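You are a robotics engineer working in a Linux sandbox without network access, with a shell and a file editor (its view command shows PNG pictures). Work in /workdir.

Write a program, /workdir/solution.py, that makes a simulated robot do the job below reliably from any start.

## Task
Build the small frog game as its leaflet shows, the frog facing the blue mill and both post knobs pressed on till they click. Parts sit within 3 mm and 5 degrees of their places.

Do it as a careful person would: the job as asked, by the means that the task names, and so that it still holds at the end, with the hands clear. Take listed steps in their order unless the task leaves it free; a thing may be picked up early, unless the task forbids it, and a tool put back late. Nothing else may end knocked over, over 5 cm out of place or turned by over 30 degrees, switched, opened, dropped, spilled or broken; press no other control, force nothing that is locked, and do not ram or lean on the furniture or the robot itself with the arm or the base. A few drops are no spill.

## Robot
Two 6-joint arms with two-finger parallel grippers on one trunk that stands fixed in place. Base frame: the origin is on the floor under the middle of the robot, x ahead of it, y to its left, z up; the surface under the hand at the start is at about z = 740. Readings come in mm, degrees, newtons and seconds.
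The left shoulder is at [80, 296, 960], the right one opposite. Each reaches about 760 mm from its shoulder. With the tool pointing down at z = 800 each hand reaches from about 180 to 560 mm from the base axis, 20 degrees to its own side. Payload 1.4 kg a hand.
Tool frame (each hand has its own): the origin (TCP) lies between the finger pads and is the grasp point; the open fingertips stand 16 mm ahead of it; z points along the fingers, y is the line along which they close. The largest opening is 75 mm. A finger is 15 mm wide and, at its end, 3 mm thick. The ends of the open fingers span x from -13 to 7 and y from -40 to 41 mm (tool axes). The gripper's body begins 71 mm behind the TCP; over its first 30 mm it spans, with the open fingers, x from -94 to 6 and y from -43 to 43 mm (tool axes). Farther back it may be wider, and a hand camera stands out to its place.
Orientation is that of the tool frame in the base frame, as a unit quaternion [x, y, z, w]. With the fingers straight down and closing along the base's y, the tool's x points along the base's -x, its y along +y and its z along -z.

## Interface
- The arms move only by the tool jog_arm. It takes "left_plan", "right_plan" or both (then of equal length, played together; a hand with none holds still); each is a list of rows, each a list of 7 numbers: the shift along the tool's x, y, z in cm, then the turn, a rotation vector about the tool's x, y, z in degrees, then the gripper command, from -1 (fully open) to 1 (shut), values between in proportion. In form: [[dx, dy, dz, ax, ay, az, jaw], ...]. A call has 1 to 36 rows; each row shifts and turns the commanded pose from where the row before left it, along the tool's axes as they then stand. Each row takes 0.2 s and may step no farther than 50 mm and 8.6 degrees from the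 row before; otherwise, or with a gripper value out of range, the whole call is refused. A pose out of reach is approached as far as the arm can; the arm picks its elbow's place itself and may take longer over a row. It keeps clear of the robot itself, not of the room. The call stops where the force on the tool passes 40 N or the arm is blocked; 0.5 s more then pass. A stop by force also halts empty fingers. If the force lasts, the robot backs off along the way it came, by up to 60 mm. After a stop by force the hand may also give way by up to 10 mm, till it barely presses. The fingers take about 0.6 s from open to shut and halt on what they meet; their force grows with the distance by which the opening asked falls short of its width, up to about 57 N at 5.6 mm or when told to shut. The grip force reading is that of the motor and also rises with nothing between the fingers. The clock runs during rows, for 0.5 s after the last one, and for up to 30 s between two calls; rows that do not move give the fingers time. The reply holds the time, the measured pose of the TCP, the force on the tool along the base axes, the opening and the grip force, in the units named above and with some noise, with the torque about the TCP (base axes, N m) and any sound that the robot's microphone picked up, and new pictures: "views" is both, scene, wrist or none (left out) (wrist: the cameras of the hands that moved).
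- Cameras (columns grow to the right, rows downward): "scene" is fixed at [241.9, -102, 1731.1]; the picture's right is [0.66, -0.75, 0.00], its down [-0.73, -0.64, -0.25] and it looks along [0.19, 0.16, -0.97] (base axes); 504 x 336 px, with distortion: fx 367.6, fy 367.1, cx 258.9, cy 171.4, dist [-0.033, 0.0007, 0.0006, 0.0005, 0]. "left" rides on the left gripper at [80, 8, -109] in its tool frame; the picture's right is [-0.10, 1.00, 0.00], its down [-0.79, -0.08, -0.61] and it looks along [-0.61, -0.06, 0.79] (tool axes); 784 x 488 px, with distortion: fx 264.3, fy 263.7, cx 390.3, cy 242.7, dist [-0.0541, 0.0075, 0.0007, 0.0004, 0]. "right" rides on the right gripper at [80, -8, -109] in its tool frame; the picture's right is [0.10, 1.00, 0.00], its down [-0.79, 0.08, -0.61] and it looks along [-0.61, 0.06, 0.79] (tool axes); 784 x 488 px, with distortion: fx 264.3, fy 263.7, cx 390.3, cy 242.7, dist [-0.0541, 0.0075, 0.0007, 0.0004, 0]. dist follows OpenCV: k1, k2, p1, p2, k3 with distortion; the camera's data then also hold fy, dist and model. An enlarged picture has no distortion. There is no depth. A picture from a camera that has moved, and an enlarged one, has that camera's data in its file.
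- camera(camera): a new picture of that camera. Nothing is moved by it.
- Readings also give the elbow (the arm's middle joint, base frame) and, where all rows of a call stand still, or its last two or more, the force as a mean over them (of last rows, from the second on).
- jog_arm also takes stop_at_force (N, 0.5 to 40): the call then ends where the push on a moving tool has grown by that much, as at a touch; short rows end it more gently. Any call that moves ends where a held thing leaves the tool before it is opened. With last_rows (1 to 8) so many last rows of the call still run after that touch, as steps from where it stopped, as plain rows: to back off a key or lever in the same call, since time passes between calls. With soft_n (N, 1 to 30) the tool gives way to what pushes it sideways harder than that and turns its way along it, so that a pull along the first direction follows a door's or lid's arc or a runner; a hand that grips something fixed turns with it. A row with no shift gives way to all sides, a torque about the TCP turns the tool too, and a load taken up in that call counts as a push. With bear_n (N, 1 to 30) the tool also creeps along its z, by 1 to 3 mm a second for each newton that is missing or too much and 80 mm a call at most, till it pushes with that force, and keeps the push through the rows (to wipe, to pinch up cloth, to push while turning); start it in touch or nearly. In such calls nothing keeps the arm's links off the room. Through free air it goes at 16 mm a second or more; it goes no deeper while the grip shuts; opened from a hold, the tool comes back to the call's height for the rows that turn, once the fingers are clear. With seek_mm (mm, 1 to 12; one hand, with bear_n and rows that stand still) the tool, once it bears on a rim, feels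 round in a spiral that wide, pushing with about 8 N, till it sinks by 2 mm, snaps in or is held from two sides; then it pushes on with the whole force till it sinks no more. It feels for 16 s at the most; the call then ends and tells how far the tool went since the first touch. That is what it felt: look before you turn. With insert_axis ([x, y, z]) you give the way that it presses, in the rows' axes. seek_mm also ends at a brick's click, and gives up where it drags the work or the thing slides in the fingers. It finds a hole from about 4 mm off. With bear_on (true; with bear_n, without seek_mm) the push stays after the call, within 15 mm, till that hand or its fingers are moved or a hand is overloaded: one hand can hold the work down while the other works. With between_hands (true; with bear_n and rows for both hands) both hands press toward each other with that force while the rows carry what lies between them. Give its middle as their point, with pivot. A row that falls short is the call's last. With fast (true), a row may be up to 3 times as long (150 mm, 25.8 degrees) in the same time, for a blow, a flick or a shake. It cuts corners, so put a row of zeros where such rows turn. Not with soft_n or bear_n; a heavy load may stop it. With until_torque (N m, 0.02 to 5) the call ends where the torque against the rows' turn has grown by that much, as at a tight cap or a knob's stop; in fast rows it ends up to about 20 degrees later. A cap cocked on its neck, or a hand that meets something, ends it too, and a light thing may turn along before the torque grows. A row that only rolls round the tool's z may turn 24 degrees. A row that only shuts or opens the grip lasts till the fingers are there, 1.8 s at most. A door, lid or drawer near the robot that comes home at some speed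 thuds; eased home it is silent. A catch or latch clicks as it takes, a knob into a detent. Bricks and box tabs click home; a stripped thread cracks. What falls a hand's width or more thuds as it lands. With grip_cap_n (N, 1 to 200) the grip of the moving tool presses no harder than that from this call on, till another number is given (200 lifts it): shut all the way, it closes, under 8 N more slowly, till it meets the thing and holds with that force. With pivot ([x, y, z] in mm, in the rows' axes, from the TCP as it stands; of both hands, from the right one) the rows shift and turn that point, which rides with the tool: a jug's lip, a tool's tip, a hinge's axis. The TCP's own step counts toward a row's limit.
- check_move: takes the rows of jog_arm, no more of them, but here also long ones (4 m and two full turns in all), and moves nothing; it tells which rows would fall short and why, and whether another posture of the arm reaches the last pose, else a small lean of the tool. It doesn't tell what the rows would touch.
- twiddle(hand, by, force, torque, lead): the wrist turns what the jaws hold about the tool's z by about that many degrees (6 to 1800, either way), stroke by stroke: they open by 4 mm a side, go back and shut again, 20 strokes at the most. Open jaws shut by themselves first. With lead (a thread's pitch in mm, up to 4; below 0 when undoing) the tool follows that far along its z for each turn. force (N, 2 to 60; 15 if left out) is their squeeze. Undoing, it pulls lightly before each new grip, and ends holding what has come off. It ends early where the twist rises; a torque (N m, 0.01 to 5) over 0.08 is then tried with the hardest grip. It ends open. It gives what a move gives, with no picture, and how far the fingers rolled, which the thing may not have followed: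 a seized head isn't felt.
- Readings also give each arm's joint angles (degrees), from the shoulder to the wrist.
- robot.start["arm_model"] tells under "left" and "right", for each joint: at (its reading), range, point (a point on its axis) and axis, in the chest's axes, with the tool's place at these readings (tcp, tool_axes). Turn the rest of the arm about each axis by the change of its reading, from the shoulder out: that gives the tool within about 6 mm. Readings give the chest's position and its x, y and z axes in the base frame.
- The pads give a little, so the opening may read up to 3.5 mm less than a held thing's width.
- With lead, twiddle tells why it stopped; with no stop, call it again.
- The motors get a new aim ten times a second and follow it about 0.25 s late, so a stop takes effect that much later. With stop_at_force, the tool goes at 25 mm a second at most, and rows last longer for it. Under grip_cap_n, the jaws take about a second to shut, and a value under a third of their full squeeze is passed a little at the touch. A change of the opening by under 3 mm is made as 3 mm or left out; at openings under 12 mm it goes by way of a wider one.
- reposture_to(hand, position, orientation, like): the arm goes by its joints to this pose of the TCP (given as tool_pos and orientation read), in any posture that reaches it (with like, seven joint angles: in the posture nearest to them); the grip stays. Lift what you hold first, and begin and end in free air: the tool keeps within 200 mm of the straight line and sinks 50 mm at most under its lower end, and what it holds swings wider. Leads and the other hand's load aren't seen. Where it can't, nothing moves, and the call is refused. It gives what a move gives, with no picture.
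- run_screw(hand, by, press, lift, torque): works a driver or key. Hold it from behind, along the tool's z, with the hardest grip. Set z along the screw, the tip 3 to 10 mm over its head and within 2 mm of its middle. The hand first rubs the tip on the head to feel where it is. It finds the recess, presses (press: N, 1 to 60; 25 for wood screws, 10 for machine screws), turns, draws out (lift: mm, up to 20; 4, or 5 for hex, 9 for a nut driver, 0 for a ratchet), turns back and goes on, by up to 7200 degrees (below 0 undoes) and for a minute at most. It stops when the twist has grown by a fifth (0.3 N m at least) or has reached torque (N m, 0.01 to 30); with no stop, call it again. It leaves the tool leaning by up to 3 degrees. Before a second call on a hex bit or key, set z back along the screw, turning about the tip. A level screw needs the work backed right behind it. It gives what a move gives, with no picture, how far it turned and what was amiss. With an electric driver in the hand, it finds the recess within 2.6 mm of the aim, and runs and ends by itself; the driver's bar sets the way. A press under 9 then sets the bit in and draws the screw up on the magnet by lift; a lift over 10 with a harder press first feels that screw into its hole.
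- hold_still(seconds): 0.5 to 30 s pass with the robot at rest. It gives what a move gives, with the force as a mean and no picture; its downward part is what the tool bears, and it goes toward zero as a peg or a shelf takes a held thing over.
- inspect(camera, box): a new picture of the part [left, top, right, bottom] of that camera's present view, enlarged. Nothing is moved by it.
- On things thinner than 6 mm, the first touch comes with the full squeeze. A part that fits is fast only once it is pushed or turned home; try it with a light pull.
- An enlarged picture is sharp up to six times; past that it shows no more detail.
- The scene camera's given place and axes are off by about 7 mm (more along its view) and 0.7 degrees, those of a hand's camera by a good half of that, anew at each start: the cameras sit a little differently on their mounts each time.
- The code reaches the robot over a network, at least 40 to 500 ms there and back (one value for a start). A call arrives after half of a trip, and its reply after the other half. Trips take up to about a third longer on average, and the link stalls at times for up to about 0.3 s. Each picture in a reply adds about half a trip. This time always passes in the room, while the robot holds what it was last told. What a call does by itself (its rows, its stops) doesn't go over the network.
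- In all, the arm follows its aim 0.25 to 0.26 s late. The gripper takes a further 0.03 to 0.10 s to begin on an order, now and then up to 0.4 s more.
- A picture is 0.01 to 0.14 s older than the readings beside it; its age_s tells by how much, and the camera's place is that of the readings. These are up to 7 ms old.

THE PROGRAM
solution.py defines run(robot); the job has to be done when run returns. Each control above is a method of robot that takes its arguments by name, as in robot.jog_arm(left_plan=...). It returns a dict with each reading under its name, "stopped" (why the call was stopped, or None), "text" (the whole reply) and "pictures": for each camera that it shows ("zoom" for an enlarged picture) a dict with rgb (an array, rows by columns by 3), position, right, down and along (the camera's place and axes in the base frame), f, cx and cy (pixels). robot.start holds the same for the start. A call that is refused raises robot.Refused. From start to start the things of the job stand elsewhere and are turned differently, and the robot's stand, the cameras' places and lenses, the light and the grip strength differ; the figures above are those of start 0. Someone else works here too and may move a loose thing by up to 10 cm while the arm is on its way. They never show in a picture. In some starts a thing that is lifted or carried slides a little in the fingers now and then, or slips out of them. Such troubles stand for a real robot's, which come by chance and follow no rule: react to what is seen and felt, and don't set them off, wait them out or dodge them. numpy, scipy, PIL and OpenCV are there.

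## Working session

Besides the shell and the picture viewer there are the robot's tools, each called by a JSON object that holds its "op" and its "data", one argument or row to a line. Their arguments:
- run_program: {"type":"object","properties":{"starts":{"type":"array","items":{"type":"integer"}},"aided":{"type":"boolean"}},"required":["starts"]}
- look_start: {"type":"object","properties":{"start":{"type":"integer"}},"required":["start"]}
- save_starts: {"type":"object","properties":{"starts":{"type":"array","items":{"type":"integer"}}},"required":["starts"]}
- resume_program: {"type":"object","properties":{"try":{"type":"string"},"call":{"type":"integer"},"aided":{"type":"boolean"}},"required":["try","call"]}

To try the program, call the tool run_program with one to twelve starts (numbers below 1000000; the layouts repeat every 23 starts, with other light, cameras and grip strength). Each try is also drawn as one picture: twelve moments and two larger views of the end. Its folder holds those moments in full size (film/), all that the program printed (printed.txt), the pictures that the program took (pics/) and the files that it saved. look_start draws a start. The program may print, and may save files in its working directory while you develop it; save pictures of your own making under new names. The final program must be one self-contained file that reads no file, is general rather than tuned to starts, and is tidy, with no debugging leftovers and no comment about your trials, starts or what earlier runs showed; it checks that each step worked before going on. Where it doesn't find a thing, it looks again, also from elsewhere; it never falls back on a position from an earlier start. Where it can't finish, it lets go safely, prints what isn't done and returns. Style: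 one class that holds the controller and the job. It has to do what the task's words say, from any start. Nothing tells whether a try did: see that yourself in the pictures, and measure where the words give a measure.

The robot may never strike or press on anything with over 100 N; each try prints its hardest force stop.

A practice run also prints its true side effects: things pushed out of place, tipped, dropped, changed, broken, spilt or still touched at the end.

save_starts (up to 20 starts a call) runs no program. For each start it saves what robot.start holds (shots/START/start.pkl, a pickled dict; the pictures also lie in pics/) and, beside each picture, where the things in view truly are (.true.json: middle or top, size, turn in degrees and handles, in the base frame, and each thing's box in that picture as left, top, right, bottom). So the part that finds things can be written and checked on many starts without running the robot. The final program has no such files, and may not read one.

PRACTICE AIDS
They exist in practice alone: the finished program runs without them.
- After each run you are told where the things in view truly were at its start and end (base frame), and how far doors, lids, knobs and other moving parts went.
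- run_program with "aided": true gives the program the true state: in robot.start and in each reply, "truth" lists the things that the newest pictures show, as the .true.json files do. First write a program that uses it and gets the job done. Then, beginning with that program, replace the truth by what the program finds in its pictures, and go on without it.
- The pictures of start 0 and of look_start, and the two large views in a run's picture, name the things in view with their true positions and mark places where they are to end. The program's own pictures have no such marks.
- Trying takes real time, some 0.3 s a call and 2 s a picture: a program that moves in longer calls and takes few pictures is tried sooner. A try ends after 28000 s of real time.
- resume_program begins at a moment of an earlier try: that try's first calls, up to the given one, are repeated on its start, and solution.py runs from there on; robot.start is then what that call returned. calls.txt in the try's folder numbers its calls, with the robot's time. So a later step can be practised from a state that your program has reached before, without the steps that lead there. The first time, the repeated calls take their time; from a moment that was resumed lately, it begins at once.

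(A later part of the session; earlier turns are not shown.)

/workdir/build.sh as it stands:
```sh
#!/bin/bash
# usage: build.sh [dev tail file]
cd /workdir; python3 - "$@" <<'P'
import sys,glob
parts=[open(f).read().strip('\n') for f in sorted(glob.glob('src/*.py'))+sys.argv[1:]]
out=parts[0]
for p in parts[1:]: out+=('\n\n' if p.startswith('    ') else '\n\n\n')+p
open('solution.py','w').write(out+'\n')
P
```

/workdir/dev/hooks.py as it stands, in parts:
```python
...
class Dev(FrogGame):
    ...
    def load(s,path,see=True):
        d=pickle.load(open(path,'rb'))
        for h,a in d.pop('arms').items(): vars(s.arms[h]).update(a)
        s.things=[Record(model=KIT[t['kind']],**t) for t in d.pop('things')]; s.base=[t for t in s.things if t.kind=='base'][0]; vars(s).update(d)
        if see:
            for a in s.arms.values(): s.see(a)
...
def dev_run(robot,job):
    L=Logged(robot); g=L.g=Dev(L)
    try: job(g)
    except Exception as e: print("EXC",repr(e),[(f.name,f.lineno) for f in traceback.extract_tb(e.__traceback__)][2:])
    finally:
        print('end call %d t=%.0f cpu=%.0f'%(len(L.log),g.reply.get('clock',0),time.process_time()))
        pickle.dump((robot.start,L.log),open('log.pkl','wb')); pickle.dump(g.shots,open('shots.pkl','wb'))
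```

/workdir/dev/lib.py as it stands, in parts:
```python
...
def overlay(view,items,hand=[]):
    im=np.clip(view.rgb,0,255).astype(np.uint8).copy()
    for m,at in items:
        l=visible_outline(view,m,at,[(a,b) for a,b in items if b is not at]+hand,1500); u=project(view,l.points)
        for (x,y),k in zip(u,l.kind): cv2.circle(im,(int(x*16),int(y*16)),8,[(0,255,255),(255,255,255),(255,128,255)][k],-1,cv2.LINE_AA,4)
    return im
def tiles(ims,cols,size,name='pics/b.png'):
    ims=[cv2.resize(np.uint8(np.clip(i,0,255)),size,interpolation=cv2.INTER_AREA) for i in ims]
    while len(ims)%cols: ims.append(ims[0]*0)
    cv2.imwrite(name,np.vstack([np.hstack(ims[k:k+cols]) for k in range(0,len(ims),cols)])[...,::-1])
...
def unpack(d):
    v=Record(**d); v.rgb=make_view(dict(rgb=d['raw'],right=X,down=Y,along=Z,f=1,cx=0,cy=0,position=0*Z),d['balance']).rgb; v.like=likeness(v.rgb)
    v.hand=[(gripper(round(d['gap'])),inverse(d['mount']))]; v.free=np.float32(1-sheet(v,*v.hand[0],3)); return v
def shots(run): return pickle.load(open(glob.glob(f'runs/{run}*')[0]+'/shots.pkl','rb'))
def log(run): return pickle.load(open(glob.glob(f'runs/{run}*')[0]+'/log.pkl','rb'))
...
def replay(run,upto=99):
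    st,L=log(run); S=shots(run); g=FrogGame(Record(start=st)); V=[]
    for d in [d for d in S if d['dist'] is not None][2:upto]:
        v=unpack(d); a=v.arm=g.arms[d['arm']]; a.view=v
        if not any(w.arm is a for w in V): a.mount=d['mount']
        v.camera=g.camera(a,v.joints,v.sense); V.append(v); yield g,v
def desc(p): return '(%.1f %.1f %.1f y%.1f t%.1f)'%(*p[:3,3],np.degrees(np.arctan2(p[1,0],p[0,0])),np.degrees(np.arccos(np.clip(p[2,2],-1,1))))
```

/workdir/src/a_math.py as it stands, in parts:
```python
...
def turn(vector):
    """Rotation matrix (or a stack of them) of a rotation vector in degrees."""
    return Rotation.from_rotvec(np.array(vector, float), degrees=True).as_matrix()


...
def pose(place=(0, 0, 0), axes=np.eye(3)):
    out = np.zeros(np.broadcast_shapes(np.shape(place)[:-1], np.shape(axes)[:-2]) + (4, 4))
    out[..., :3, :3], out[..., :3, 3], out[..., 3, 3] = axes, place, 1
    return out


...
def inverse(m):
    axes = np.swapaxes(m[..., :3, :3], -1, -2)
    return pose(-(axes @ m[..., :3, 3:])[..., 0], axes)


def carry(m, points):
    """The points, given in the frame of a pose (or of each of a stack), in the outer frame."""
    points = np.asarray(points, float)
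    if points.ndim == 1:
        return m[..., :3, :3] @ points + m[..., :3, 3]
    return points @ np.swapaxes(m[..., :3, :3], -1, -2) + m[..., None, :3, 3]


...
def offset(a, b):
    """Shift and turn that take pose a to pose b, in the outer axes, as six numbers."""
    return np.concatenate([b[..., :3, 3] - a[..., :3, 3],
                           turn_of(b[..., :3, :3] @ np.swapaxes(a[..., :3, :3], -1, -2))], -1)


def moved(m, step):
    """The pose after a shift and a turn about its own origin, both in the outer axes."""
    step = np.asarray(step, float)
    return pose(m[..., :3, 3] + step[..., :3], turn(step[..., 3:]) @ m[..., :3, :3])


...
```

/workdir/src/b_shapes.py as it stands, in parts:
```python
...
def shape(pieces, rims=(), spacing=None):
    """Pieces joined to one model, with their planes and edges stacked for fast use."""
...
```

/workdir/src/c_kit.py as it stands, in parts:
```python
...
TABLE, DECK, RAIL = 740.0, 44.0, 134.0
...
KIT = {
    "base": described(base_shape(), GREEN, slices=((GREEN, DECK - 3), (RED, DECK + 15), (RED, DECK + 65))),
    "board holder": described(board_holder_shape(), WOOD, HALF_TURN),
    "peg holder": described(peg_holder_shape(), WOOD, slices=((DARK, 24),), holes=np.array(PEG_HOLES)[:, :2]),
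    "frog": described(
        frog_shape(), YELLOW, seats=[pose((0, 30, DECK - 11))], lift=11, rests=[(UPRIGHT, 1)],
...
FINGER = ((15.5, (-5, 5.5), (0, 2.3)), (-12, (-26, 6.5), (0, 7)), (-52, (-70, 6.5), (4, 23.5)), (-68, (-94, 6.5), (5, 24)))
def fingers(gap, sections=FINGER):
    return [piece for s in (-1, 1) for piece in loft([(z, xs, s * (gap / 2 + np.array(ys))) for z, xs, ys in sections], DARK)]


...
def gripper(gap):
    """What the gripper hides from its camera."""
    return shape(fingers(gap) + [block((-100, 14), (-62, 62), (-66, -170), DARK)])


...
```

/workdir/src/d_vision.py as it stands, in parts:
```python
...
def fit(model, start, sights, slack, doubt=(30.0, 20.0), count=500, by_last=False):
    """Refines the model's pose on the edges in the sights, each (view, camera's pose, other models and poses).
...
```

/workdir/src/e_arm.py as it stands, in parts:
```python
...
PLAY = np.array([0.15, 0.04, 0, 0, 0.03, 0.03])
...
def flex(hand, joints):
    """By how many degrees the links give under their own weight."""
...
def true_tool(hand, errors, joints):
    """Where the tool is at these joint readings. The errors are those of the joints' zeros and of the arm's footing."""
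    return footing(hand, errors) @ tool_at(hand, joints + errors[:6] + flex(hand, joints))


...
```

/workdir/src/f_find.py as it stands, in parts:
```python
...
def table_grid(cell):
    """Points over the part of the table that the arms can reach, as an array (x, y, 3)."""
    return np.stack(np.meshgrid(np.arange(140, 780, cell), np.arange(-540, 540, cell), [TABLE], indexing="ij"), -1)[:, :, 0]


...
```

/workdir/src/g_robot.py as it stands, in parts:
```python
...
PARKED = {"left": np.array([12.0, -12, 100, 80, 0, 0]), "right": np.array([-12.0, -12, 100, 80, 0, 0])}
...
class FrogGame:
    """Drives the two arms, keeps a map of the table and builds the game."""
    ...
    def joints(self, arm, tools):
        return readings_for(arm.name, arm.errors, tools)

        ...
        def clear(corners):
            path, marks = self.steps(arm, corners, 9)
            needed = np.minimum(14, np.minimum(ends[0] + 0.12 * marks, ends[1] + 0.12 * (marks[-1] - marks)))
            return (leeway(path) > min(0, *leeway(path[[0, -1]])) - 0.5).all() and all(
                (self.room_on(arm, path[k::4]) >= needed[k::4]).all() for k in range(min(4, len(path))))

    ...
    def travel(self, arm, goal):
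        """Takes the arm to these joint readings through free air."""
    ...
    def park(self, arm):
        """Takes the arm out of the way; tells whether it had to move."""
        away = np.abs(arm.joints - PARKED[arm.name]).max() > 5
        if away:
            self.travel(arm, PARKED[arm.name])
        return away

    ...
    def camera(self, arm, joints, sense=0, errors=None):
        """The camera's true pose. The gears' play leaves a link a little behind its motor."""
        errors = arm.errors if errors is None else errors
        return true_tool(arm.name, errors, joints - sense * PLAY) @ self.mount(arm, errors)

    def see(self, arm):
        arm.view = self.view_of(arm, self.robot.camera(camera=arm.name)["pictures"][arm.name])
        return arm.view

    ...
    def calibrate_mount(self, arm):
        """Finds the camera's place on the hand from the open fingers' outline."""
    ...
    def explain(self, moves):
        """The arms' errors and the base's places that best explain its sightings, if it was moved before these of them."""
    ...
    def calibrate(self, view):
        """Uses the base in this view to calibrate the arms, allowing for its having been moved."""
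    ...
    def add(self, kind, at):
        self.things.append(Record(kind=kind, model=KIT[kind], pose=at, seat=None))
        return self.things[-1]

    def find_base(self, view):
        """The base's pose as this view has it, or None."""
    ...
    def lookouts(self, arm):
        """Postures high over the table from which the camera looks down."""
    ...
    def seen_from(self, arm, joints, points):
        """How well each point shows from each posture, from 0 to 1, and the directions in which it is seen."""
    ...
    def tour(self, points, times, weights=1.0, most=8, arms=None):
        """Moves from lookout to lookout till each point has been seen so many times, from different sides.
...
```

```bash
cd /workdir && export OMP_NUM_THREADS=1 && cat > dev/t24.py <<'E'
exec(open('/workdir/dev/lib.py').read())
run=sys.argv[1]
for k,(g,v) in enumerate(replay(run)):
    t=time.time(); n=len(g.sightings); b0=g.base and g.base.pose
    g.calibrate(v)
    if len(g.sightings)>n:
        s=g.sightings[-1]
        print(k,v.call,v.arm.name,v.joints.round(0),'pre',None if b0 is None else offset(b0,v.camera@s.seen).round(1),'cost',round(g.misfit),g.base_moves,'nomove',round(g.explain([]).cost),desc(g.base.pose),round(time.time()-t,1))
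    else: print(k,'none')
    if k>=16: break
for a in g.arms.values(): print(a.errors)
g.base_moves=[]; e=g.explain([])
for a,er in e.errors: a.errors=er; print(er)
e=g.explain([])
for s in g.sightings: print(s.hand, offset(e.base@pose(60*Z),g.camera(g.arms[s.hand],s.joints,s.sense)@s.seen@pose(60*Z)))
E
python3 dev/t24.py 015
```

```text
0 11 left [-37.  35.  54.  88. -26.  50.] pre None cost 10 [] nomove 0 (468.8 -100.7 740.0 y-96.0 t0.0) 1.5
1 none
2 none
3 17 left [-38.   6.  93.  74.  22.   2.] pre [-2.6  2.6  0.8 -0.5  0.   0.1] cost 2 [] nomove 2 (454.1 -94.2 740.0 y-96.9 t0.0) 0.4
4 19 left [-55.  49.  35.  76. -31.  48.] pre [ 0.3 -2.4 -0.2 -0.5 -0.3  0.3] cost 6 [] nomove 6 (451.7 -94.5 740.0 y-96.9 t0.0) 0.4
5 none
6 23 left [-60.  22.  79.  42. -22.  77.] pre [ 0.1  1.9 -0.6  0.1 -0.2  0.2] cost 7 [] nomove 7 (452.3 -94.9 740.0 y-97.0 t0.0) 0.4
7 25 left [-40.  50.  30.  72.   3.  96.] pre [ 0.1 -1.5 -0.3  0.   0.  -0.1] cost 9 [] nomove 9 (452.0 -95.0 740.0 y-97.0 t0.0) 0.4
8 27 left [-46.  45.  31.  73.  -4. -80.] pre [ 0.9  0.3  0.1 -0.  -0.1  0. ] cost 9 [] nomove 9 (452.0 -95.0 740.0 y-97.0 t0.0) 0.4
9 29 left [-35.  48.  32.  65.   2. -98.] pre [-0.  -0.2  0.  -0.1  0.  -0. ] cost 9 [] nomove 9 (451.9 -94.9 740.0 y-97.0 t0.0) 0.4
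10 32 right [ 18.  22.  69.  87.  27. -37.] pre [28.3 17.   5.9  3.9 -3.5 -0.9] cost 15 [] nomove 12 (450.6 -95.4 740.0 y-97.1 t0.0) 2.0
11 34 right [  31.   34.   71.   37.   24. -109.] pre [ 3.9  3.5  1.2  1.  -0.2  0.6] cost 18 [] nomove 18 (453.0 -96.1 740.0 y-97.1 t0.0) 1.3
12 36 right [   6.   32.   61.   59.  -10. -105.] pre [ 1.3 -1.1 -1.2 -0.1  0.1  0.1] cost 19 [] nomove 19 (452.7 -96.2 740.0 y-97.1 t0.0) 1.0
13 38 right [ 63.  23.  73.  86.  13. -66.] pre [-3.9  0.4 -1.9  0.1  0.5 -0.3] cost 22 [] nomove 22 (451.8 -96.8 740.0 y-97.1 t0.0) 1.1
14 40 right [24. -5. 94. 94. 11. 46.] pre [-1.2 -1.2  1.1 -0.3 -0.   0. ] cost 24 [] nomove 24 (451.2 -97.0 740.0 y-97.1 t0.0) 1.1
15 42 right [34. 51. 25. 78. 13. 97.] pre [10.8  7.7  1.4 -0.4 -1.   0.6] cost 65 [12] nomove 78 (460.2 -87.2 740.0 y-96.5 t0.0) 2.2
16 44 right [13. 44. 37. 96. -9. 32.] pre [-3.9 -3.9  0.3 -0.1 -0.4 -0.2] cost 80 [12] nomove 86 (457.7 -90.3 740.0 y-96.6 t0.0) 2.4
[-0.11 -0.16 -0.46  2.91  1.13  1.46  0.16 -0.59 -3.76  0.6  -0.63 -0.03  0.29 -0.07 -0.31  0.09  0.03 -0.06]
[ 0.13  1.25 -0.04  3.93  2.15 -0.9  -0.16  0.59 -0.38 -0.32 -1.36  0.03 -0.11  5.27 -0.65 -0.06  0.29  0.22]
[ 0.   -0.16 -0.47  2.92  1.13  1.46  0.47 -0.42 -3.76  0.6  -0.63  0.    0.29 -0.07 -0.31  0.09  0.03 -0.06]
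[  0.07   1.37  -1.86   5.93   2.13  -1.31  -0.47   0.42 -10.51  -0.18  -1.56   0.02  -1.17   6.08  -1.53  -0.1   -0.01   0.41]
left [-0.37  0.53  0.91  0.24  0.11 -0.22]
left [ 0.14  0.1   0.2  -0.02  0.13  0.05]
left [-0.1  -0.27 -0.45 -0.12 -0.04  0.08]
left [ 0.08  0.28 -0.25 -0.04 -0.12  0.08]
left [ 0.07 -0.87 -0.22  0.02 -0.01 -0.05]
left [ 0.18  0.14  0.01  0.   -0.03  0.02]
left [-0.02 -0.03 -0.01 -0.05 -0.    0.  ]
right [-0.42 -1.21 -1.32  0.06  0.05 -0.03]
right [ 0.53  0.65 -0.35  0.11  0.02 -0.01]
right [-0.09 -0.38  0.31  0.42  0.07 -0.09]
right [-0.76  0.59  0.12  0.    0.06 -0.21]
right [-3.59 -4.31  0.2  -0.13  0.49 -0.2 ]
right [ 2.18  2.71  0.36 -0.36 -0.4   0.43]
right [ 0.94  0.17  0.38 -0.07 -0.19  0.32]
```

View /workdir/start0/pics/000_scene.png

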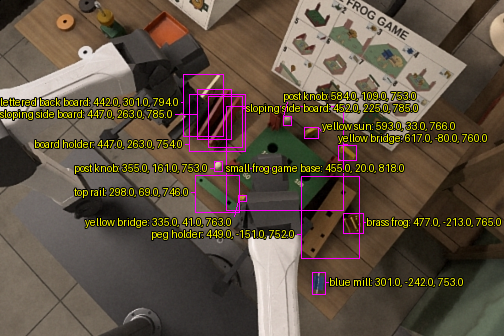

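```bash
cd /workdir && export OMP_NUM_THREADS=1 && cat > dev/t25.py <<'E'
exec(open('/workdir/dev/lib.py').read())
run=sys.argv[1]
S=shots(run); st,L=log(run); g=FrogGame(Record(start=st)); M={}; ims=[]
for d in [d for d in S if d['dist'] is None][:2]:
    v=unpack(d); arm=g.arms[d['arm']]; model=shape(fingers(d['gap'],FINGER[:3])); sights=[(v,arm.mount,[])]
    starts = [pose((x, y, x * 0.7)) for x in (-7, 0, 7) for y in (-7, 0, 7)]
    R=[fit(model, start, sights, 10, (10, 0.4), 500) for start in starts]
    print([(round(r.share,2),r.pose[:3,3].round()) for r in R])
    rough=max(R,key=lambda r:r.share); f=fit(model, pose(rough.pose[:3, 3]), sights, 3, (8, 0.4), 900)
    M[arm.name]=inverse(f.pose)@arm.mount; print(arm.name,f.share,offset(arm.told_mount,M[arm.name]))
    ims.append(overlay(v,[(model,inverse(M[arm.name]))]))
tiles(ims,2,(784,488))
seen=set()
for k,(g,v) in enumerate(replay(run)):
    a=v.arm
    if a.name not in seen: print('old',offset(a.told_mount,a.mount)); a.mount=M[a.name]; seen.add(a.name)
    v.camera=g.camera(a,v.joints,v.sense); v.hand=[(gripper(75),inverse(a.mount))]
    n=len(g.sightings); b0=g.base and g.base.pose
    g.calibrate(v)
    if len(g.sightings)>n:
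        s=g.sightings[-1]
        print(k,v.call,v.arm.name,'pre',None if b0 is None else offset(b0,v.camera@s.seen).round(1),'cost',round(g.misfit),g.base_moves,desc(g.base.pose))
    if k>=16: break
for a in g.arms.values(): print(a.errors)
E
python3 dev/t25.py 015
```

```text
[(np.float64(0.46), array([-3., -1.,  4.])), (np.float64(0.46), array([-3., -1.,  4.])), (np.float64(0.29), array([-3.,  2., -7.])), (np.float64(0.45), array([-3., -1.,  4.])), (np.float64(0.45), array([-3., -1.,  4.])), (np.float64(0.46), array([-3., -1.,  4.])), (np.float64(0.45), array([-3., -1.,  4.])), (np.float64(0.44), array([-3., -1.,  4.])), (np.float64(0.28), array([ 3.,  3., -6.]))]
left 0.4381715708481006 [ 3.1   0.73 -3.58 -0.08 -0.08  0.19]
[(np.float64(0.12), array([-5., -3., -1.])), (np.float64(0.17), array([  1.,  -0., -11.])), (np.float64(0.13), array([-7.,  4., -0.])), (np.float64(0.59), array([10., -0., -1.])), (np.float64(0.59), array([10., -0., -1.])), (np.float64(0.23), array([6., 2., 6.])), (np.float64(0.58), array([10., -0., -1.])), (np.float64(0.58), array([10., -0., -1.])), (np.float64(0.59), array([10., -0., -1.]))]
right 0.5486122748915992 [-9.78  0.02  0.92 -0.17 -0.16  0.02]
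old [ 3.01  0.85 -3.39 -0.05 -0.07  0.25]
0 11 left pre None cost 10 [] (469.0 -100.7 740.0 y-95.9 t0.0)
3 17 left pre [-2.7  3.1  0.6 -0.5  0.1  0.1] cost 2 [] (454.0 -94.2 740.0 y-96.9 t0.0)
4 19 left pre [ 0.3 -2.3 -0.3 -0.4 -0.3  0.3] cost 6 [] (451.6 -94.4 740.0 y-96.9 t0.0)
6 23 left pre [ 0.2  1.9 -0.6  0.1 -0.2  0.2] cost 7 [] (452.3 -94.9 740.0 y-97.0 t0.0)
7 25 left pre [ 0.2 -1.5 -0.3 -0.  -0.  -0.1] cost 9 [] (452.0 -95.0 740.0 y-97.0 t0.0)
8 27 left pre [ 0.8  0.3  0.1 -0.  -0.1  0. ] cost 9 [] (451.9 -94.9 740.0 y-97.0 t0.0)
9 29 left pre [-0.1 -0.2  0.  -0.1 -0.  -0. ] cost 9 [] (451.9 -94.9 740.0 y-97.0 t0.0)
old [-5.72  0.41  5.03  0.13  0.08 -0.11]
10 32 right pre [31.  23.9  9.5  4.1 -3.6 -1.1] cost 13 [] (450.6 -95.2 740.0 y-97.2 t0.0)
11 34 right pre [-3.7  1.3  1.3  0.7  0.2  0.1] cost 14 [] (454.2 -94.8 740.0 y-96.9 t0.0)
12 36 right pre [ 1.4 -2.7 -0.3 -0.1 -0.3  0.1] cost 15 [] (452.1 -95.9 740.0 y-97.1 t0.0)
13 38 right pre [-2.3  1.8 -0.4  0.3  0.4 -0.1] cost 17 [] (451.4 -96.3 740.0 y-97.1 t0.0)
14 40 right pre [-2.  -1.6  0.9  0.1  0.2  0. ] cost 20 [] (450.9 -96.8 740.0 y-97.1 t0.0)
15 42 right pre [10.4  6.5  1.7 -0.3 -1.   0.6] cost 61 [12] (459.4 -88.3 740.0 y-96.5 t0.0)
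16 44 right pre [-3.2 -3.4  0.8  0.  -0.4 -0.2] cost 74 [12] (457.3 -90.9 740.0 y-96.6 t0.0)
[-0.1  -0.17 -0.47  2.92  1.12  1.52 -0.07 -0.54 -3.88  0.6  -0.62 -0.02  0.29 -0.08 -0.2   0.1   0.01 -0.07]
[ 0.12  1.21 -0.1   4.08  2.14 -0.95  0.07  0.54 -2.11 -0.27 -1.39  0.03  0.34  0.33 -0.51  0.22  0.17 -0.04]
```

View /workdir/pics/b.png

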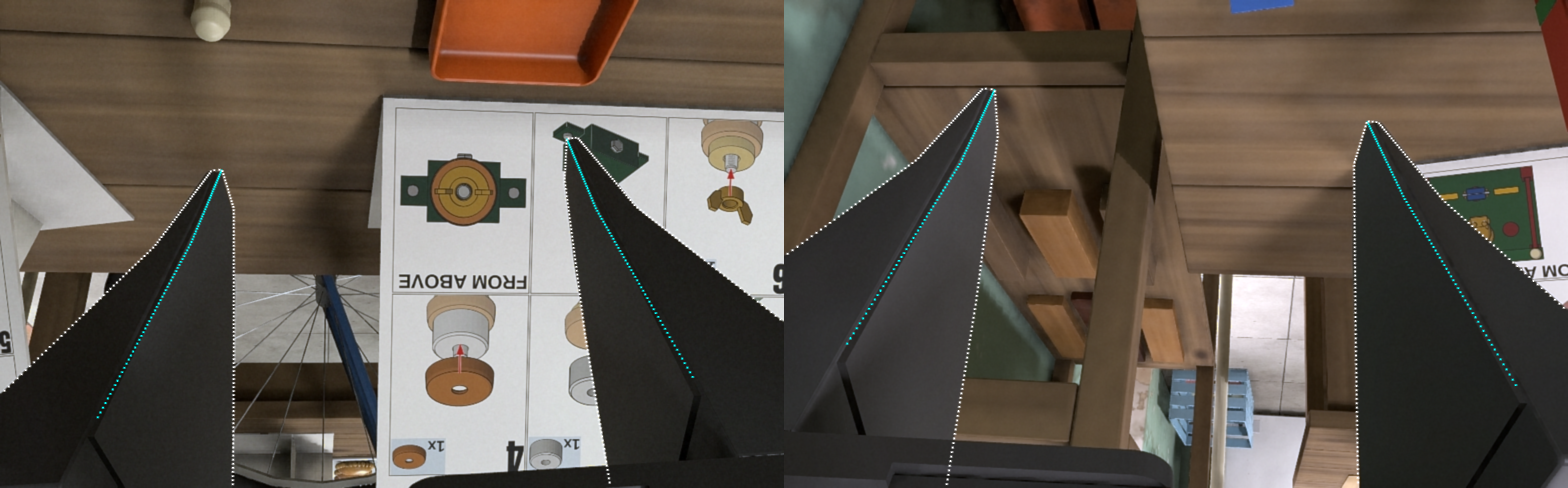

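```bash
cd /workdir && export OMP_NUM_THREADS=1 && cat > dev/t26.py <<'E'
exec(open('/workdir/dev/lib.py').read())
run='015'; ims=[]
st,L=log(run)
M=None
for k,(g,v) in enumerate(replay(run)):
    a=v.arm
    if a.name=='right' and M is None: M=moved(a.told_mount,[0]*6); step=np.array([-9.78,0.02,0.92,-0.17,-0.16,0.02]); M=moved(a.told_mount,step); a.mount=M
    v.camera=g.camera(a,v.joints,v.sense); v.hand=[(gripper(75),inverse(a.mount))]
    n=len(g.sightings); g.calibrate(v)
    if k>=13:
        s=g.sightings[-1]; ims.append(overlay(v,[(KIT['base'],s.seen)],v.hand)); print(k,v.call,v.joints,v.sense,L[v.call-2][2]['right_joint angles'],L[v.call-2][2]['right_ft_force'],L[v.call-2][2]['text'][:100])
    if k>=16: break
tiles(ims,2,(784,488))
pickle.dump([vars(s) for s in g.sightings],open('dev/sight15.pkl','wb')); pickle.dump({h:a.mount for h,a in g.arms.items()},open('dev/mount15.pkl','wb'))
E
python3 dev/t26.py
```

```text
13 38 [ 63.16  22.59  72.84  85.55  13.09 -66.5 ] [ 1. -1.  1.  1.  1.  1.] [63.2, 22.6, 0.0, 86.5, 71.9, 103.1, -66.5] [1.9, 4.1, -0.1] clock: 90.4
left_tool_pos: [280.4, 348.1, 985.3]
left_orientation: [-0.105, 0.988, 0.014, 0.109]
lef
14 40 [24.41 -5.11 94.25 94.35 11.05 45.74] [-1. -1.  1.  1. -1.  1.] [24.4, -5.1, 0.0, 107.9, 80.6, 101.0, 45.7] [2.9, 2.9, 2.2] clock: 98.0
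left_tool_pos: [280.4, 348.1, 985.3]
left_orientation: [-0.105, 0.988, 0.014, 0.109]
lef
15 42 [34.44 50.51 25.31 78.14 13.47 97.11] [ 1.  1. -1. -1.  1.  1.] [34.5, 50.4, 0.0, 39.4, 64.2, 103.5, 97.1] [-4.3, -3.6, -0.9] clock: 102.7
left_tool_pos: [280.4, 348.1, 985.2]
left_orientation: [-0.105, 0.988, 0.014, 0.109]
le
16 44 [12.6  44.14 37.12 95.87 -8.56 32.14] [-1. -1.  1.  1. -1. -1.] [12.6, 44.2, 0.0, 50.7, 82.2, 81.4, 32.1] [-1.7, 0.4, -1.1] clock: 107.9
left_tool_pos: [280.4, 348.1, 985.2]
left_orientation: [-0.105, 0.988, 0.014, 0.109]
le
```

View /workdir/pics/b.png

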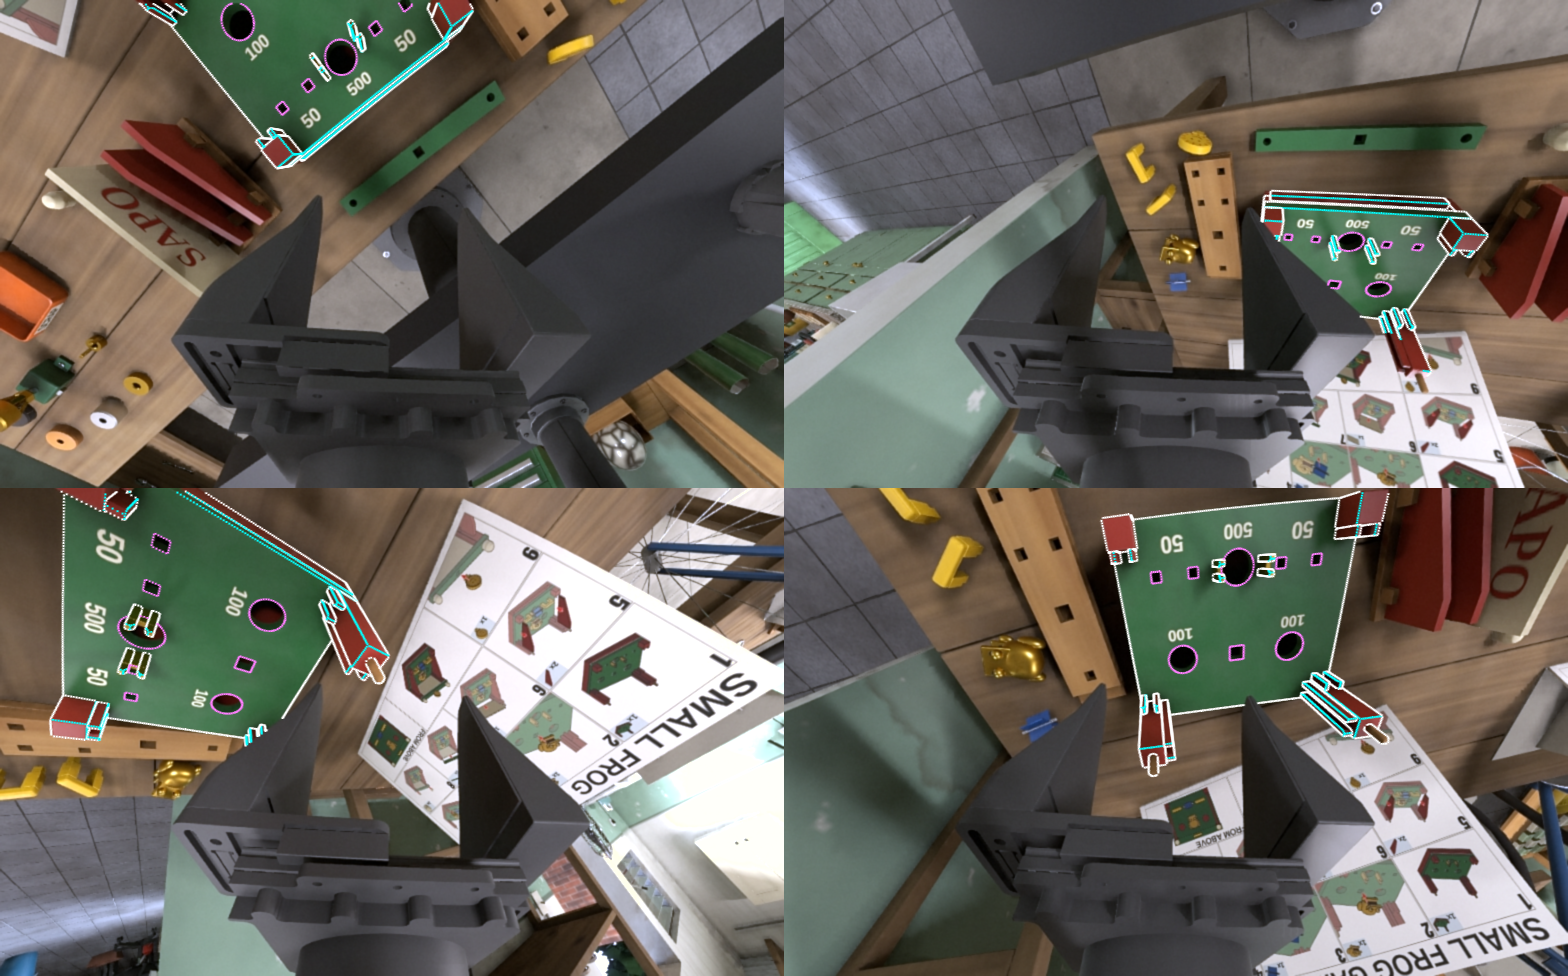

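```bash
cd /workdir && export OMP_NUM_THREADS=1 && cat > dev/t27.py <<'E'
exec(open('/workdir/dev/lib.py').read())
S=[s for s in pickle.load(open('dev/sight15.pkl','rb')) if s['hand']=='right']; M=pickle.load(open('dev/mount15.pkl','rb'))['right']
J=np.array([s['joints'] for s in S]); SE=np.array([s['sense'] for s in S]); seen=np.array([s['seen'] for s in S])
print(J.round(0)); print(SE)
doubt = np.r_[[1, 1, 1, 2.5, 2.5, 2.5], [12, 5, 5, 0.6, 1.2, 0.5], [1, 1, 1, 0.4, 0.4, 0.4]]
mid=pose(60*Z); F=flex('right',J)
def solve(name,extra,n,dx,doubt=doubt):
    def res(v,show=False):
        e=v[:18]; b=pose((v[18],v[19],740),turn(v[20]*Z)); x=v[21:]
        cam=true_tool('right',e,J-SE*PLAY+extra(x))@M@moved(np.eye(4),e[12:])
        r=offset(b@mid,cam@seen@mid)
        if show: return r
        return np.r_[(r/np.repeat((0.6,0.15),3)).ravel(),e/doubt,x/dx,(v[18:]-(452,-95,-97))/(3,3,0.3)]
    s=least_squares(res,np.r_[np.zeros(18),452,-95,-97,np.zeros(n)],x_scale='jac')
    print(name,round(s.cost,1),s.x[:18].round(1),s.x[21:].round(2)); return res(s.x,True)
print(solve('plain',lambda x:0,0,1))
solve('loose',lambda x:0,0,1,doubt*5)
solve('flex',lambda x:F*x,6,3)
solve('play',lambda x:SE*x,6,0.5)
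solve('gain',lambda x:J*x/100,6,3)
for k in range(6):
    for i in range(len(J)):
        pass
for k in range(6):
    def ex(x):
        o=np.zeros_like(J); o[5,k]=x[0]; return o
    solve('one%d'%k,ex,1,5)
E
python3 dev/t27.py; cat runs/015*/printed.txt | head -30; ls runs/015*
```

```text
[[  18.   22.   69.   87.   27.  -37.]
 [  31.   34.   71.   37.   24. -109.]
 [   6.   32.   61.   59.  -10. -105.]
 [  63.   23.   73.   86.   13.  -66.]
 [  24.   -5.   94.   94.   11.   46.]
 [  34.   51.   25.   78.   13.   97.]
 [  13.   44.   37.   96.   -9.   32.]]
[[ 1.  1. -1.  1.  1. -1.]
 [ 1.  1.  1. -1. -1. -1.]
 [-1. -1. -1.  1. -1.  1.]
 [ 1. -1.  1.  1.  1.  1.]
 [-1. -1.  1.  1. -1.  1.]
 [ 1.  1. -1. -1.  1.  1.]
 [-1. -1.  1.  1. -1. -1.]]
plain 98.3 [  0.    1.5  -2.9   6.9   2.1  -1.2  -0.7   0.5 -15.7  -0.2  -1.6   0.   -0.2   1.3  -1.8   0.1  -0.    0. ] []
[[-0.2   0.04 -1.73 -0.03 -0.02 -0.13]
 [ 0.78  0.78 -0.64  0.07  0.09 -0.04]
 [-0.37 -1.12  0.37  0.42  0.11 -0.09]
 [-0.84  1.06  0.21 -0.    0.12 -0.24]
 [-2.73 -3.21  0.77 -0.09  0.49 -0.21]
 [ 1.98  2.14  0.54 -0.38 -0.44  0.41]
 [ 1.39  0.31  0.71 -0.02 -0.23  0.3 ]]
loose 72.5 [  0.1   1.3  -4.6   8.7   2.1  -1.    0.9   0.2 -25.7  -0.2  -1.5   0.    0.2   2.5  -3.7   0.1   0.1  -0.1] []
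spot sun 1.05 [ 256. -271.  768.]
spot knob 0.85 [302.  90. 749.]
spot mill 0.76 [ 524. -361.  750.]
spot knob 0.72 [559. 277. 750.]
spot bridge 0.57 [ 275. -355.  760.]
spot frog 0.34 [ 432. -334.  769.]
spot bridge 0.19 [ 335. -341.  793.]
Traceback (most recent call last):
  File "solution.py", line 1873, in dev_run
    try: job(g)
         ~~~^^^
  File "solution.py", line 1881, in job
    g.take_stock(g.survey())
    ~~~~~~~~~~~~^^^^^^^^^^^^
  File "solution.py", line 1870, in take_stock
    FrogGame.take_stock(s,views); print('stock',' '.join(t.kind+describe(t.pose@pose(t.model.middle)) for t in s.things),'missing',s.missing()); s.save()
    ~~~~~~~~~~~~~~~~~~~^^^^^^^^^
  File "solution.py", line 1431, in take_stock
    self.find_parts(views)
    ~~~~~~~~~~~~~~~^^^^^^^
  File "solution.py", line 1406, in find_parts
    for arm, quality in self.tour(np.array([spot.point for spot in batch]), 2):
                        ~~~~~~~~~^^^^^^^^^^^^^^^^^^^^^^^^^^^^^^^^^^^^^^^^^^^^^
  File "solution.py", line 1320, in tour
    self.travel(arm, joints)
    ~~~~~~~~~~~^^^^^^^^^^^^^
  File "solution.py", line 1123, in travel
    raise Trouble("the %s arm was stopped on its way" % arm.name)
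<run_path>.Trouble: the right arm was stopped on its way
le "solution.py", line 1881, in job
calls.txt
film
film.png
log.pkl
pics
printed.txt
shots.pkl
solution.pyTraceback (most recent call last):
  File "/workdir/dev/t27.py", line 18, in <module>
    solve('flex',lambda x:F*x,6,3)
    ~~~~~^^^^^^^^^^^^^^^^^^^^^^^^^
  File "/workdir/dev/t27.py", line 14, in solve
    s=least_squares(res,np.r_[np.zeros(18),452,-95,-97,np.zeros(n)],x_scale='jac')
    return func(*args, **kwargs)
    vector_fun = VectorFunction(
        fun_wrapped,
    ...<6 lines>...
        workers=workers
    )
    self._update_fun()
    ~~~~~~~~~~~~~~~~^^
    self.f = self.fun_wrapped(xp_copy(self.x))
             ~~~~~~~~~~~~~~~~^^^^^^^^^^^^^^^^^
    return np.atleast_1d(self.fun(x))
                         ~~~~~~~~^^^
    return self.f(x, *self.args, **self.kwargs)
           ~~~~~~^^^^^^^^^^^^^^^^^^^^^^^^^^^^^^
  File "/workdir/dev/t27.py", line 13, in res
    return np.r_[(r/np.repeat((0.6,0.15),3)).ravel(),e/doubt,x/dx,(v[18:]-(452,-95,-97))/(3,3,0.3)]
                                                                   ~~~~~~^~~~~~~~~~~~~~
ValueError: operands could not be broadcast together with shapes (9,) (3,) 
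```

```bash
cd /workdir && export OMP_NUM_THREADS=1 && sed -i 's/(v\[18:\]-/(v[18:21]-/' dev/t27.py && python3 dev/t27.py | tail -n +24
```

```text
flex 67.4 [  0.    0.2  -0.5   6.8   2.1  -1.2   0.7   1.1 -16.2  -0.2  -1.6   0.   -0.1   0.8  -0.5   0.4  -0.   -0. ] [-0.    1.61 -4.25  2.94  1.17 -3.53]
play 73.2 [  0.1   1.4  -2.6   6.7   2.1  -1.2  -0.6   0.2 -14.2  -0.2  -1.5   0.   -0.3   1.1  -1.4   0.2   0.    0.1] [-0.1  -0.09 -0.06 -0.25 -0.05  0.03]
gain 45.2 [  0.    1.    0.5   5.9   2.1  -1.3   0.7   1.5 -10.3  -0.3  -1.6  -0.   -0.5   0.6  -0.1   0.3  -0.1   0.1] [-0.07 -1.2  -2.16 -0.59 -0.79  0.12]
one0 90.4 [  0.2   1.4  -2.6   6.5   2.1  -1.1  -0.4  -0.1 -14.5  -0.3  -1.5   0.   -0.2   1.3  -2.8   0.2  -0.    0.1] [-0.4]
one1 92.7 [  0.    1.1  -2.7   6.9   2.2  -1.2  -0.1   0.7 -15.9  -0.2  -1.4   0.   -0.1   1.4  -1.5   0.2   0.    0. ] [0.3]
one2 79.5 [  0.1   0.9  -2.    6.2   2.3  -1.2   0.    0.9 -12.7  -0.1  -1.3   0.   -0.1   0.9  -1.    0.2   0.1   0.1] [0.68]
one3 75.2 [ 0.1  1.2 -1.6  5.5  2.3 -1.2 -0.6  0.6 -9.9 -0.1 -1.4  0.  -0.3  0.5 -1.   0.2  0.1  0.2] [0.8]
one4 97.6 [ -0.    1.5  -3.    7.    2.1  -1.3  -0.7   0.8 -16.1  -0.2  -1.6  -0.   -0.2   1.2  -1.6   0.1  -0.    0. ] [-0.18]
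one5 96.0 [  0.    1.5  -3.    7.    2.1  -1.3  -0.6   0.5 -16.1  -0.2  -1.6  -0.   -0.2   1.4  -1.6   0.1  -0.    0. ] [0.32]
```

```bash
cd /workdir && cat > dev/e6.py <<'E'
def job(g):
    for arm in g.arms.values():
        g.travel(arm, PARKED[arm.name] + (0, 10, -10, -15, 0, 0)); g.calibrate_mount(arm)
    out=[]
    for arm in list(g.arms.values())[::-1]:
        g.park(arm.other)
        grid = table_grid(50).reshape(-1, 3)
        side = grid[(grid[:, 0] > 280) & (grid[:, 0] < 620) & (np.abs(grid[:, 1]) < 200)]
        for _ in g.tour(side, 3, most=3, arms=[arm]): g.calibrate(g.see(arm))
        corners = carry(g.base.pose, [(x, y, DECK + 35) for x in (-70, 70) for y in (-70, 50)])
        J=g.lookouts(arm); q,_=g.seen_from(arm,J,corners); J=J[(q>0.2).sum(1)>=3]; print(len(J))
        for j in J[:36]:
            g.travel(arm,j); r=g.reply; v=g.see(arm); at=g.find_base(v)
            if at is not None: out.append(dict(hand=arm.name,joints=v.joints,sense=v.sense,seen=inverse(v.camera)@at,angles=r[arm.name+'_joint angles'],mount=arm.mount))
    pickle.dump(out,open('sights.pkl','wb')); print(len(out)); g.shots.clear()
def run(robot): dev_run(robot,job)
E
./build.sh dev/hooks.py dev/e6.py
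```

```text
(no output)
```

{"op": "run_program", "data": {
  "starts": [5,12]
}}

```text
start 5: the program ran to its end; ended at 430 s after 166 calls; force stops 0; side effects: none; picture: runs/016_start5/film.png
truly, at the start (base frame, mm): small frog game base middle [467.0, -92.0, 818.0], turned -96.0 degrees; brass frog middle [451.0, -329.0, 764.0], turned -26.0 degrees; blue mill middle [542.0, -355.0, 753.0], turned 99.0 degrees; yellow bridge middle [294.0, -351.0, 760.0], turned 12.0 degrees; sloping side board middle [437.0, 98.0, 785.0], turned -1.0 degrees; yellow bridge middle [353.0, -337.0, 760.0], turned 123.0 degrees; sloping side board middle [437.0, 136.0, 785.0], turned -1.0 degrees; lettered back board middle [438.0, 174.0, 794.0], turned -1.0 degrees; top rail middle [298.0, -87.0, 746.0], turned -95.0 degrees; yellow sun middle [274.0, -268.0, 766.0], turned -114.0 degrees; post knob middle [569.0, 282.0, 753.0], turned -131.0 degrees; post knob middle [316.0, 94.0, 753.0], turned 101.0 degrees; brass follower middle [340.0, 500.0, 745.0], turned -90.0 degrees; piston wing nut middle [430.0, 470.0, 751.0], turned -90.0 degrees; peg holder middle [415.0, -260.0, 752.0], turned -90.0 degrees; piston spacer middle [340.0, 600.0, 752.0], turned -90.0 degrees
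truly, at the end (base frame, mm): small frog game base middle [428.0, -60.0, 818.0], turned -96.0 degrees; brass frog middle [451.0, -329.0, 764.0], turned -26.0 degrees; blue mill middle [542.0, -355.0, 753.0], turned 99.0 degrees; yellow bridge middle [294.0, -351.0, 760.0], turned 12.0 degrees; sloping side board middle [437.0, 98.0, 785.0], turned -1.0 degrees; yellow bridge middle [353.0, -337.0, 760.0], turned 123.0 degrees; sloping side board middle [437.0, 136.0, 785.0], turned -1.0 degrees; lettered back board middle [438.0, 174.0, 794.0], turned -1.0 degrees; top rail middle [298.0, -87.0, 746.0], turned -95.0 degrees; yellow sun middle [274.0, -268.0, 766.0], turned -114.0 degrees; post knob middle [569.0, 282.0, 753.0], turned -131.0 degrees; post knob middle [316.0, 94.0, 753.0], turned 101.0 degrees; board holder middle [437.0, 136.0, 754.0], turned -1.0 degrees; peg holder middle [415.0, -260.0, 752.0], turned -90.0 degrees; piston wing nut middle [430.0, 470.0, 751.0], turned -90.0 degrees; brass follower middle [340.0, 500.0, 745.0], turned -90.0 degrees
360
259
72
end call 166 t=429 cpu=59

start 12: the program ran to its end; ended at 377 s after 167 calls; force stops 0; side effects: none; picture: runs/016_start12/film.png
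truly, at the start (base frame, mm): small frog game base middle [472.0, -83.0, 818.0], turned -89.0 degrees; brass frog middle [263.0, 1.0, 763.0], turned 5.0 degrees; blue mill middle [406.0, -365.0, 753.0], turned 95.0 degrees; yellow bridge middle [474.0, -341.0, 760.0], turned -54.0 degrees; sloping side board middle [535.0, 70.0, 785.0], turned 5.0 degrees; yellow bridge middle [648.0, -308.0, 760.0], turned -144.0 degrees; sloping side board middle [532.0, 108.0, 785.0], turned 5.0 degrees; lettered back board middle [528.0, 146.0, 794.0], turned 5.0 degrees; top rail middle [318.0, -60.0, 746.0], turned -98.0 degrees; yellow sun middle [597.0, -254.0, 766.0], turned 34.0 degrees; post knob middle [413.0, 232.0, 753.0], turned 7.0 degrees; post knob middle [307.0, 190.0, 753.0], turned -138.0 degrees; peg holder middle [415.0, -260.0, 752.0], turned -90.0 degrees; board holder middle [532.0, 108.0, 754.0], turned 5.0 degrees
truly, at the end (base frame, mm): small frog game base middle [472.0, -83.0, 818.0], turned -89.0 degrees; brass frog middle [263.0, 1.0, 763.0], turned 5.0 degrees; blue mill middle [406.0, -365.0, 753.0], turned 95.0 degrees; yellow bridge middle [474.0, -341.0, 760.0], turned -54.0 degrees; sloping side board middle [535.0, 70.0, 785.0], turned 5.0 degrees; yellow bridge middle [648.0, -308.0, 760.0], turned -144.0 degrees; sloping side board middle [532.0, 108.0, 785.0], turned 5.0 degrees; lettered back board middle [528.0, 146.0, 794.0], turned 5.0 degrees; top rail middle [318.0, -60.0, 746.0], turned -98.0 degrees; yellow sun middle [597.0, -254.0, 766.0], turned 34.0 degrees; post knob middle [413.0, 232.0, 753.0], turned 7.0 degrees; post knob middle [307.0, 190.0, 753.0], turned -138.0 degrees; peg holder middle [415.0, -260.0, 752.0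], turned -90.0 degrees; board holder middle [532.0, 108.0, 754.0], turned 5.0 degrees; frog game leaflet middle [738.0, -27.0, 873.0], turned -89.0 degrees
386
225
72
end call 167 t=377 cpu=59
```

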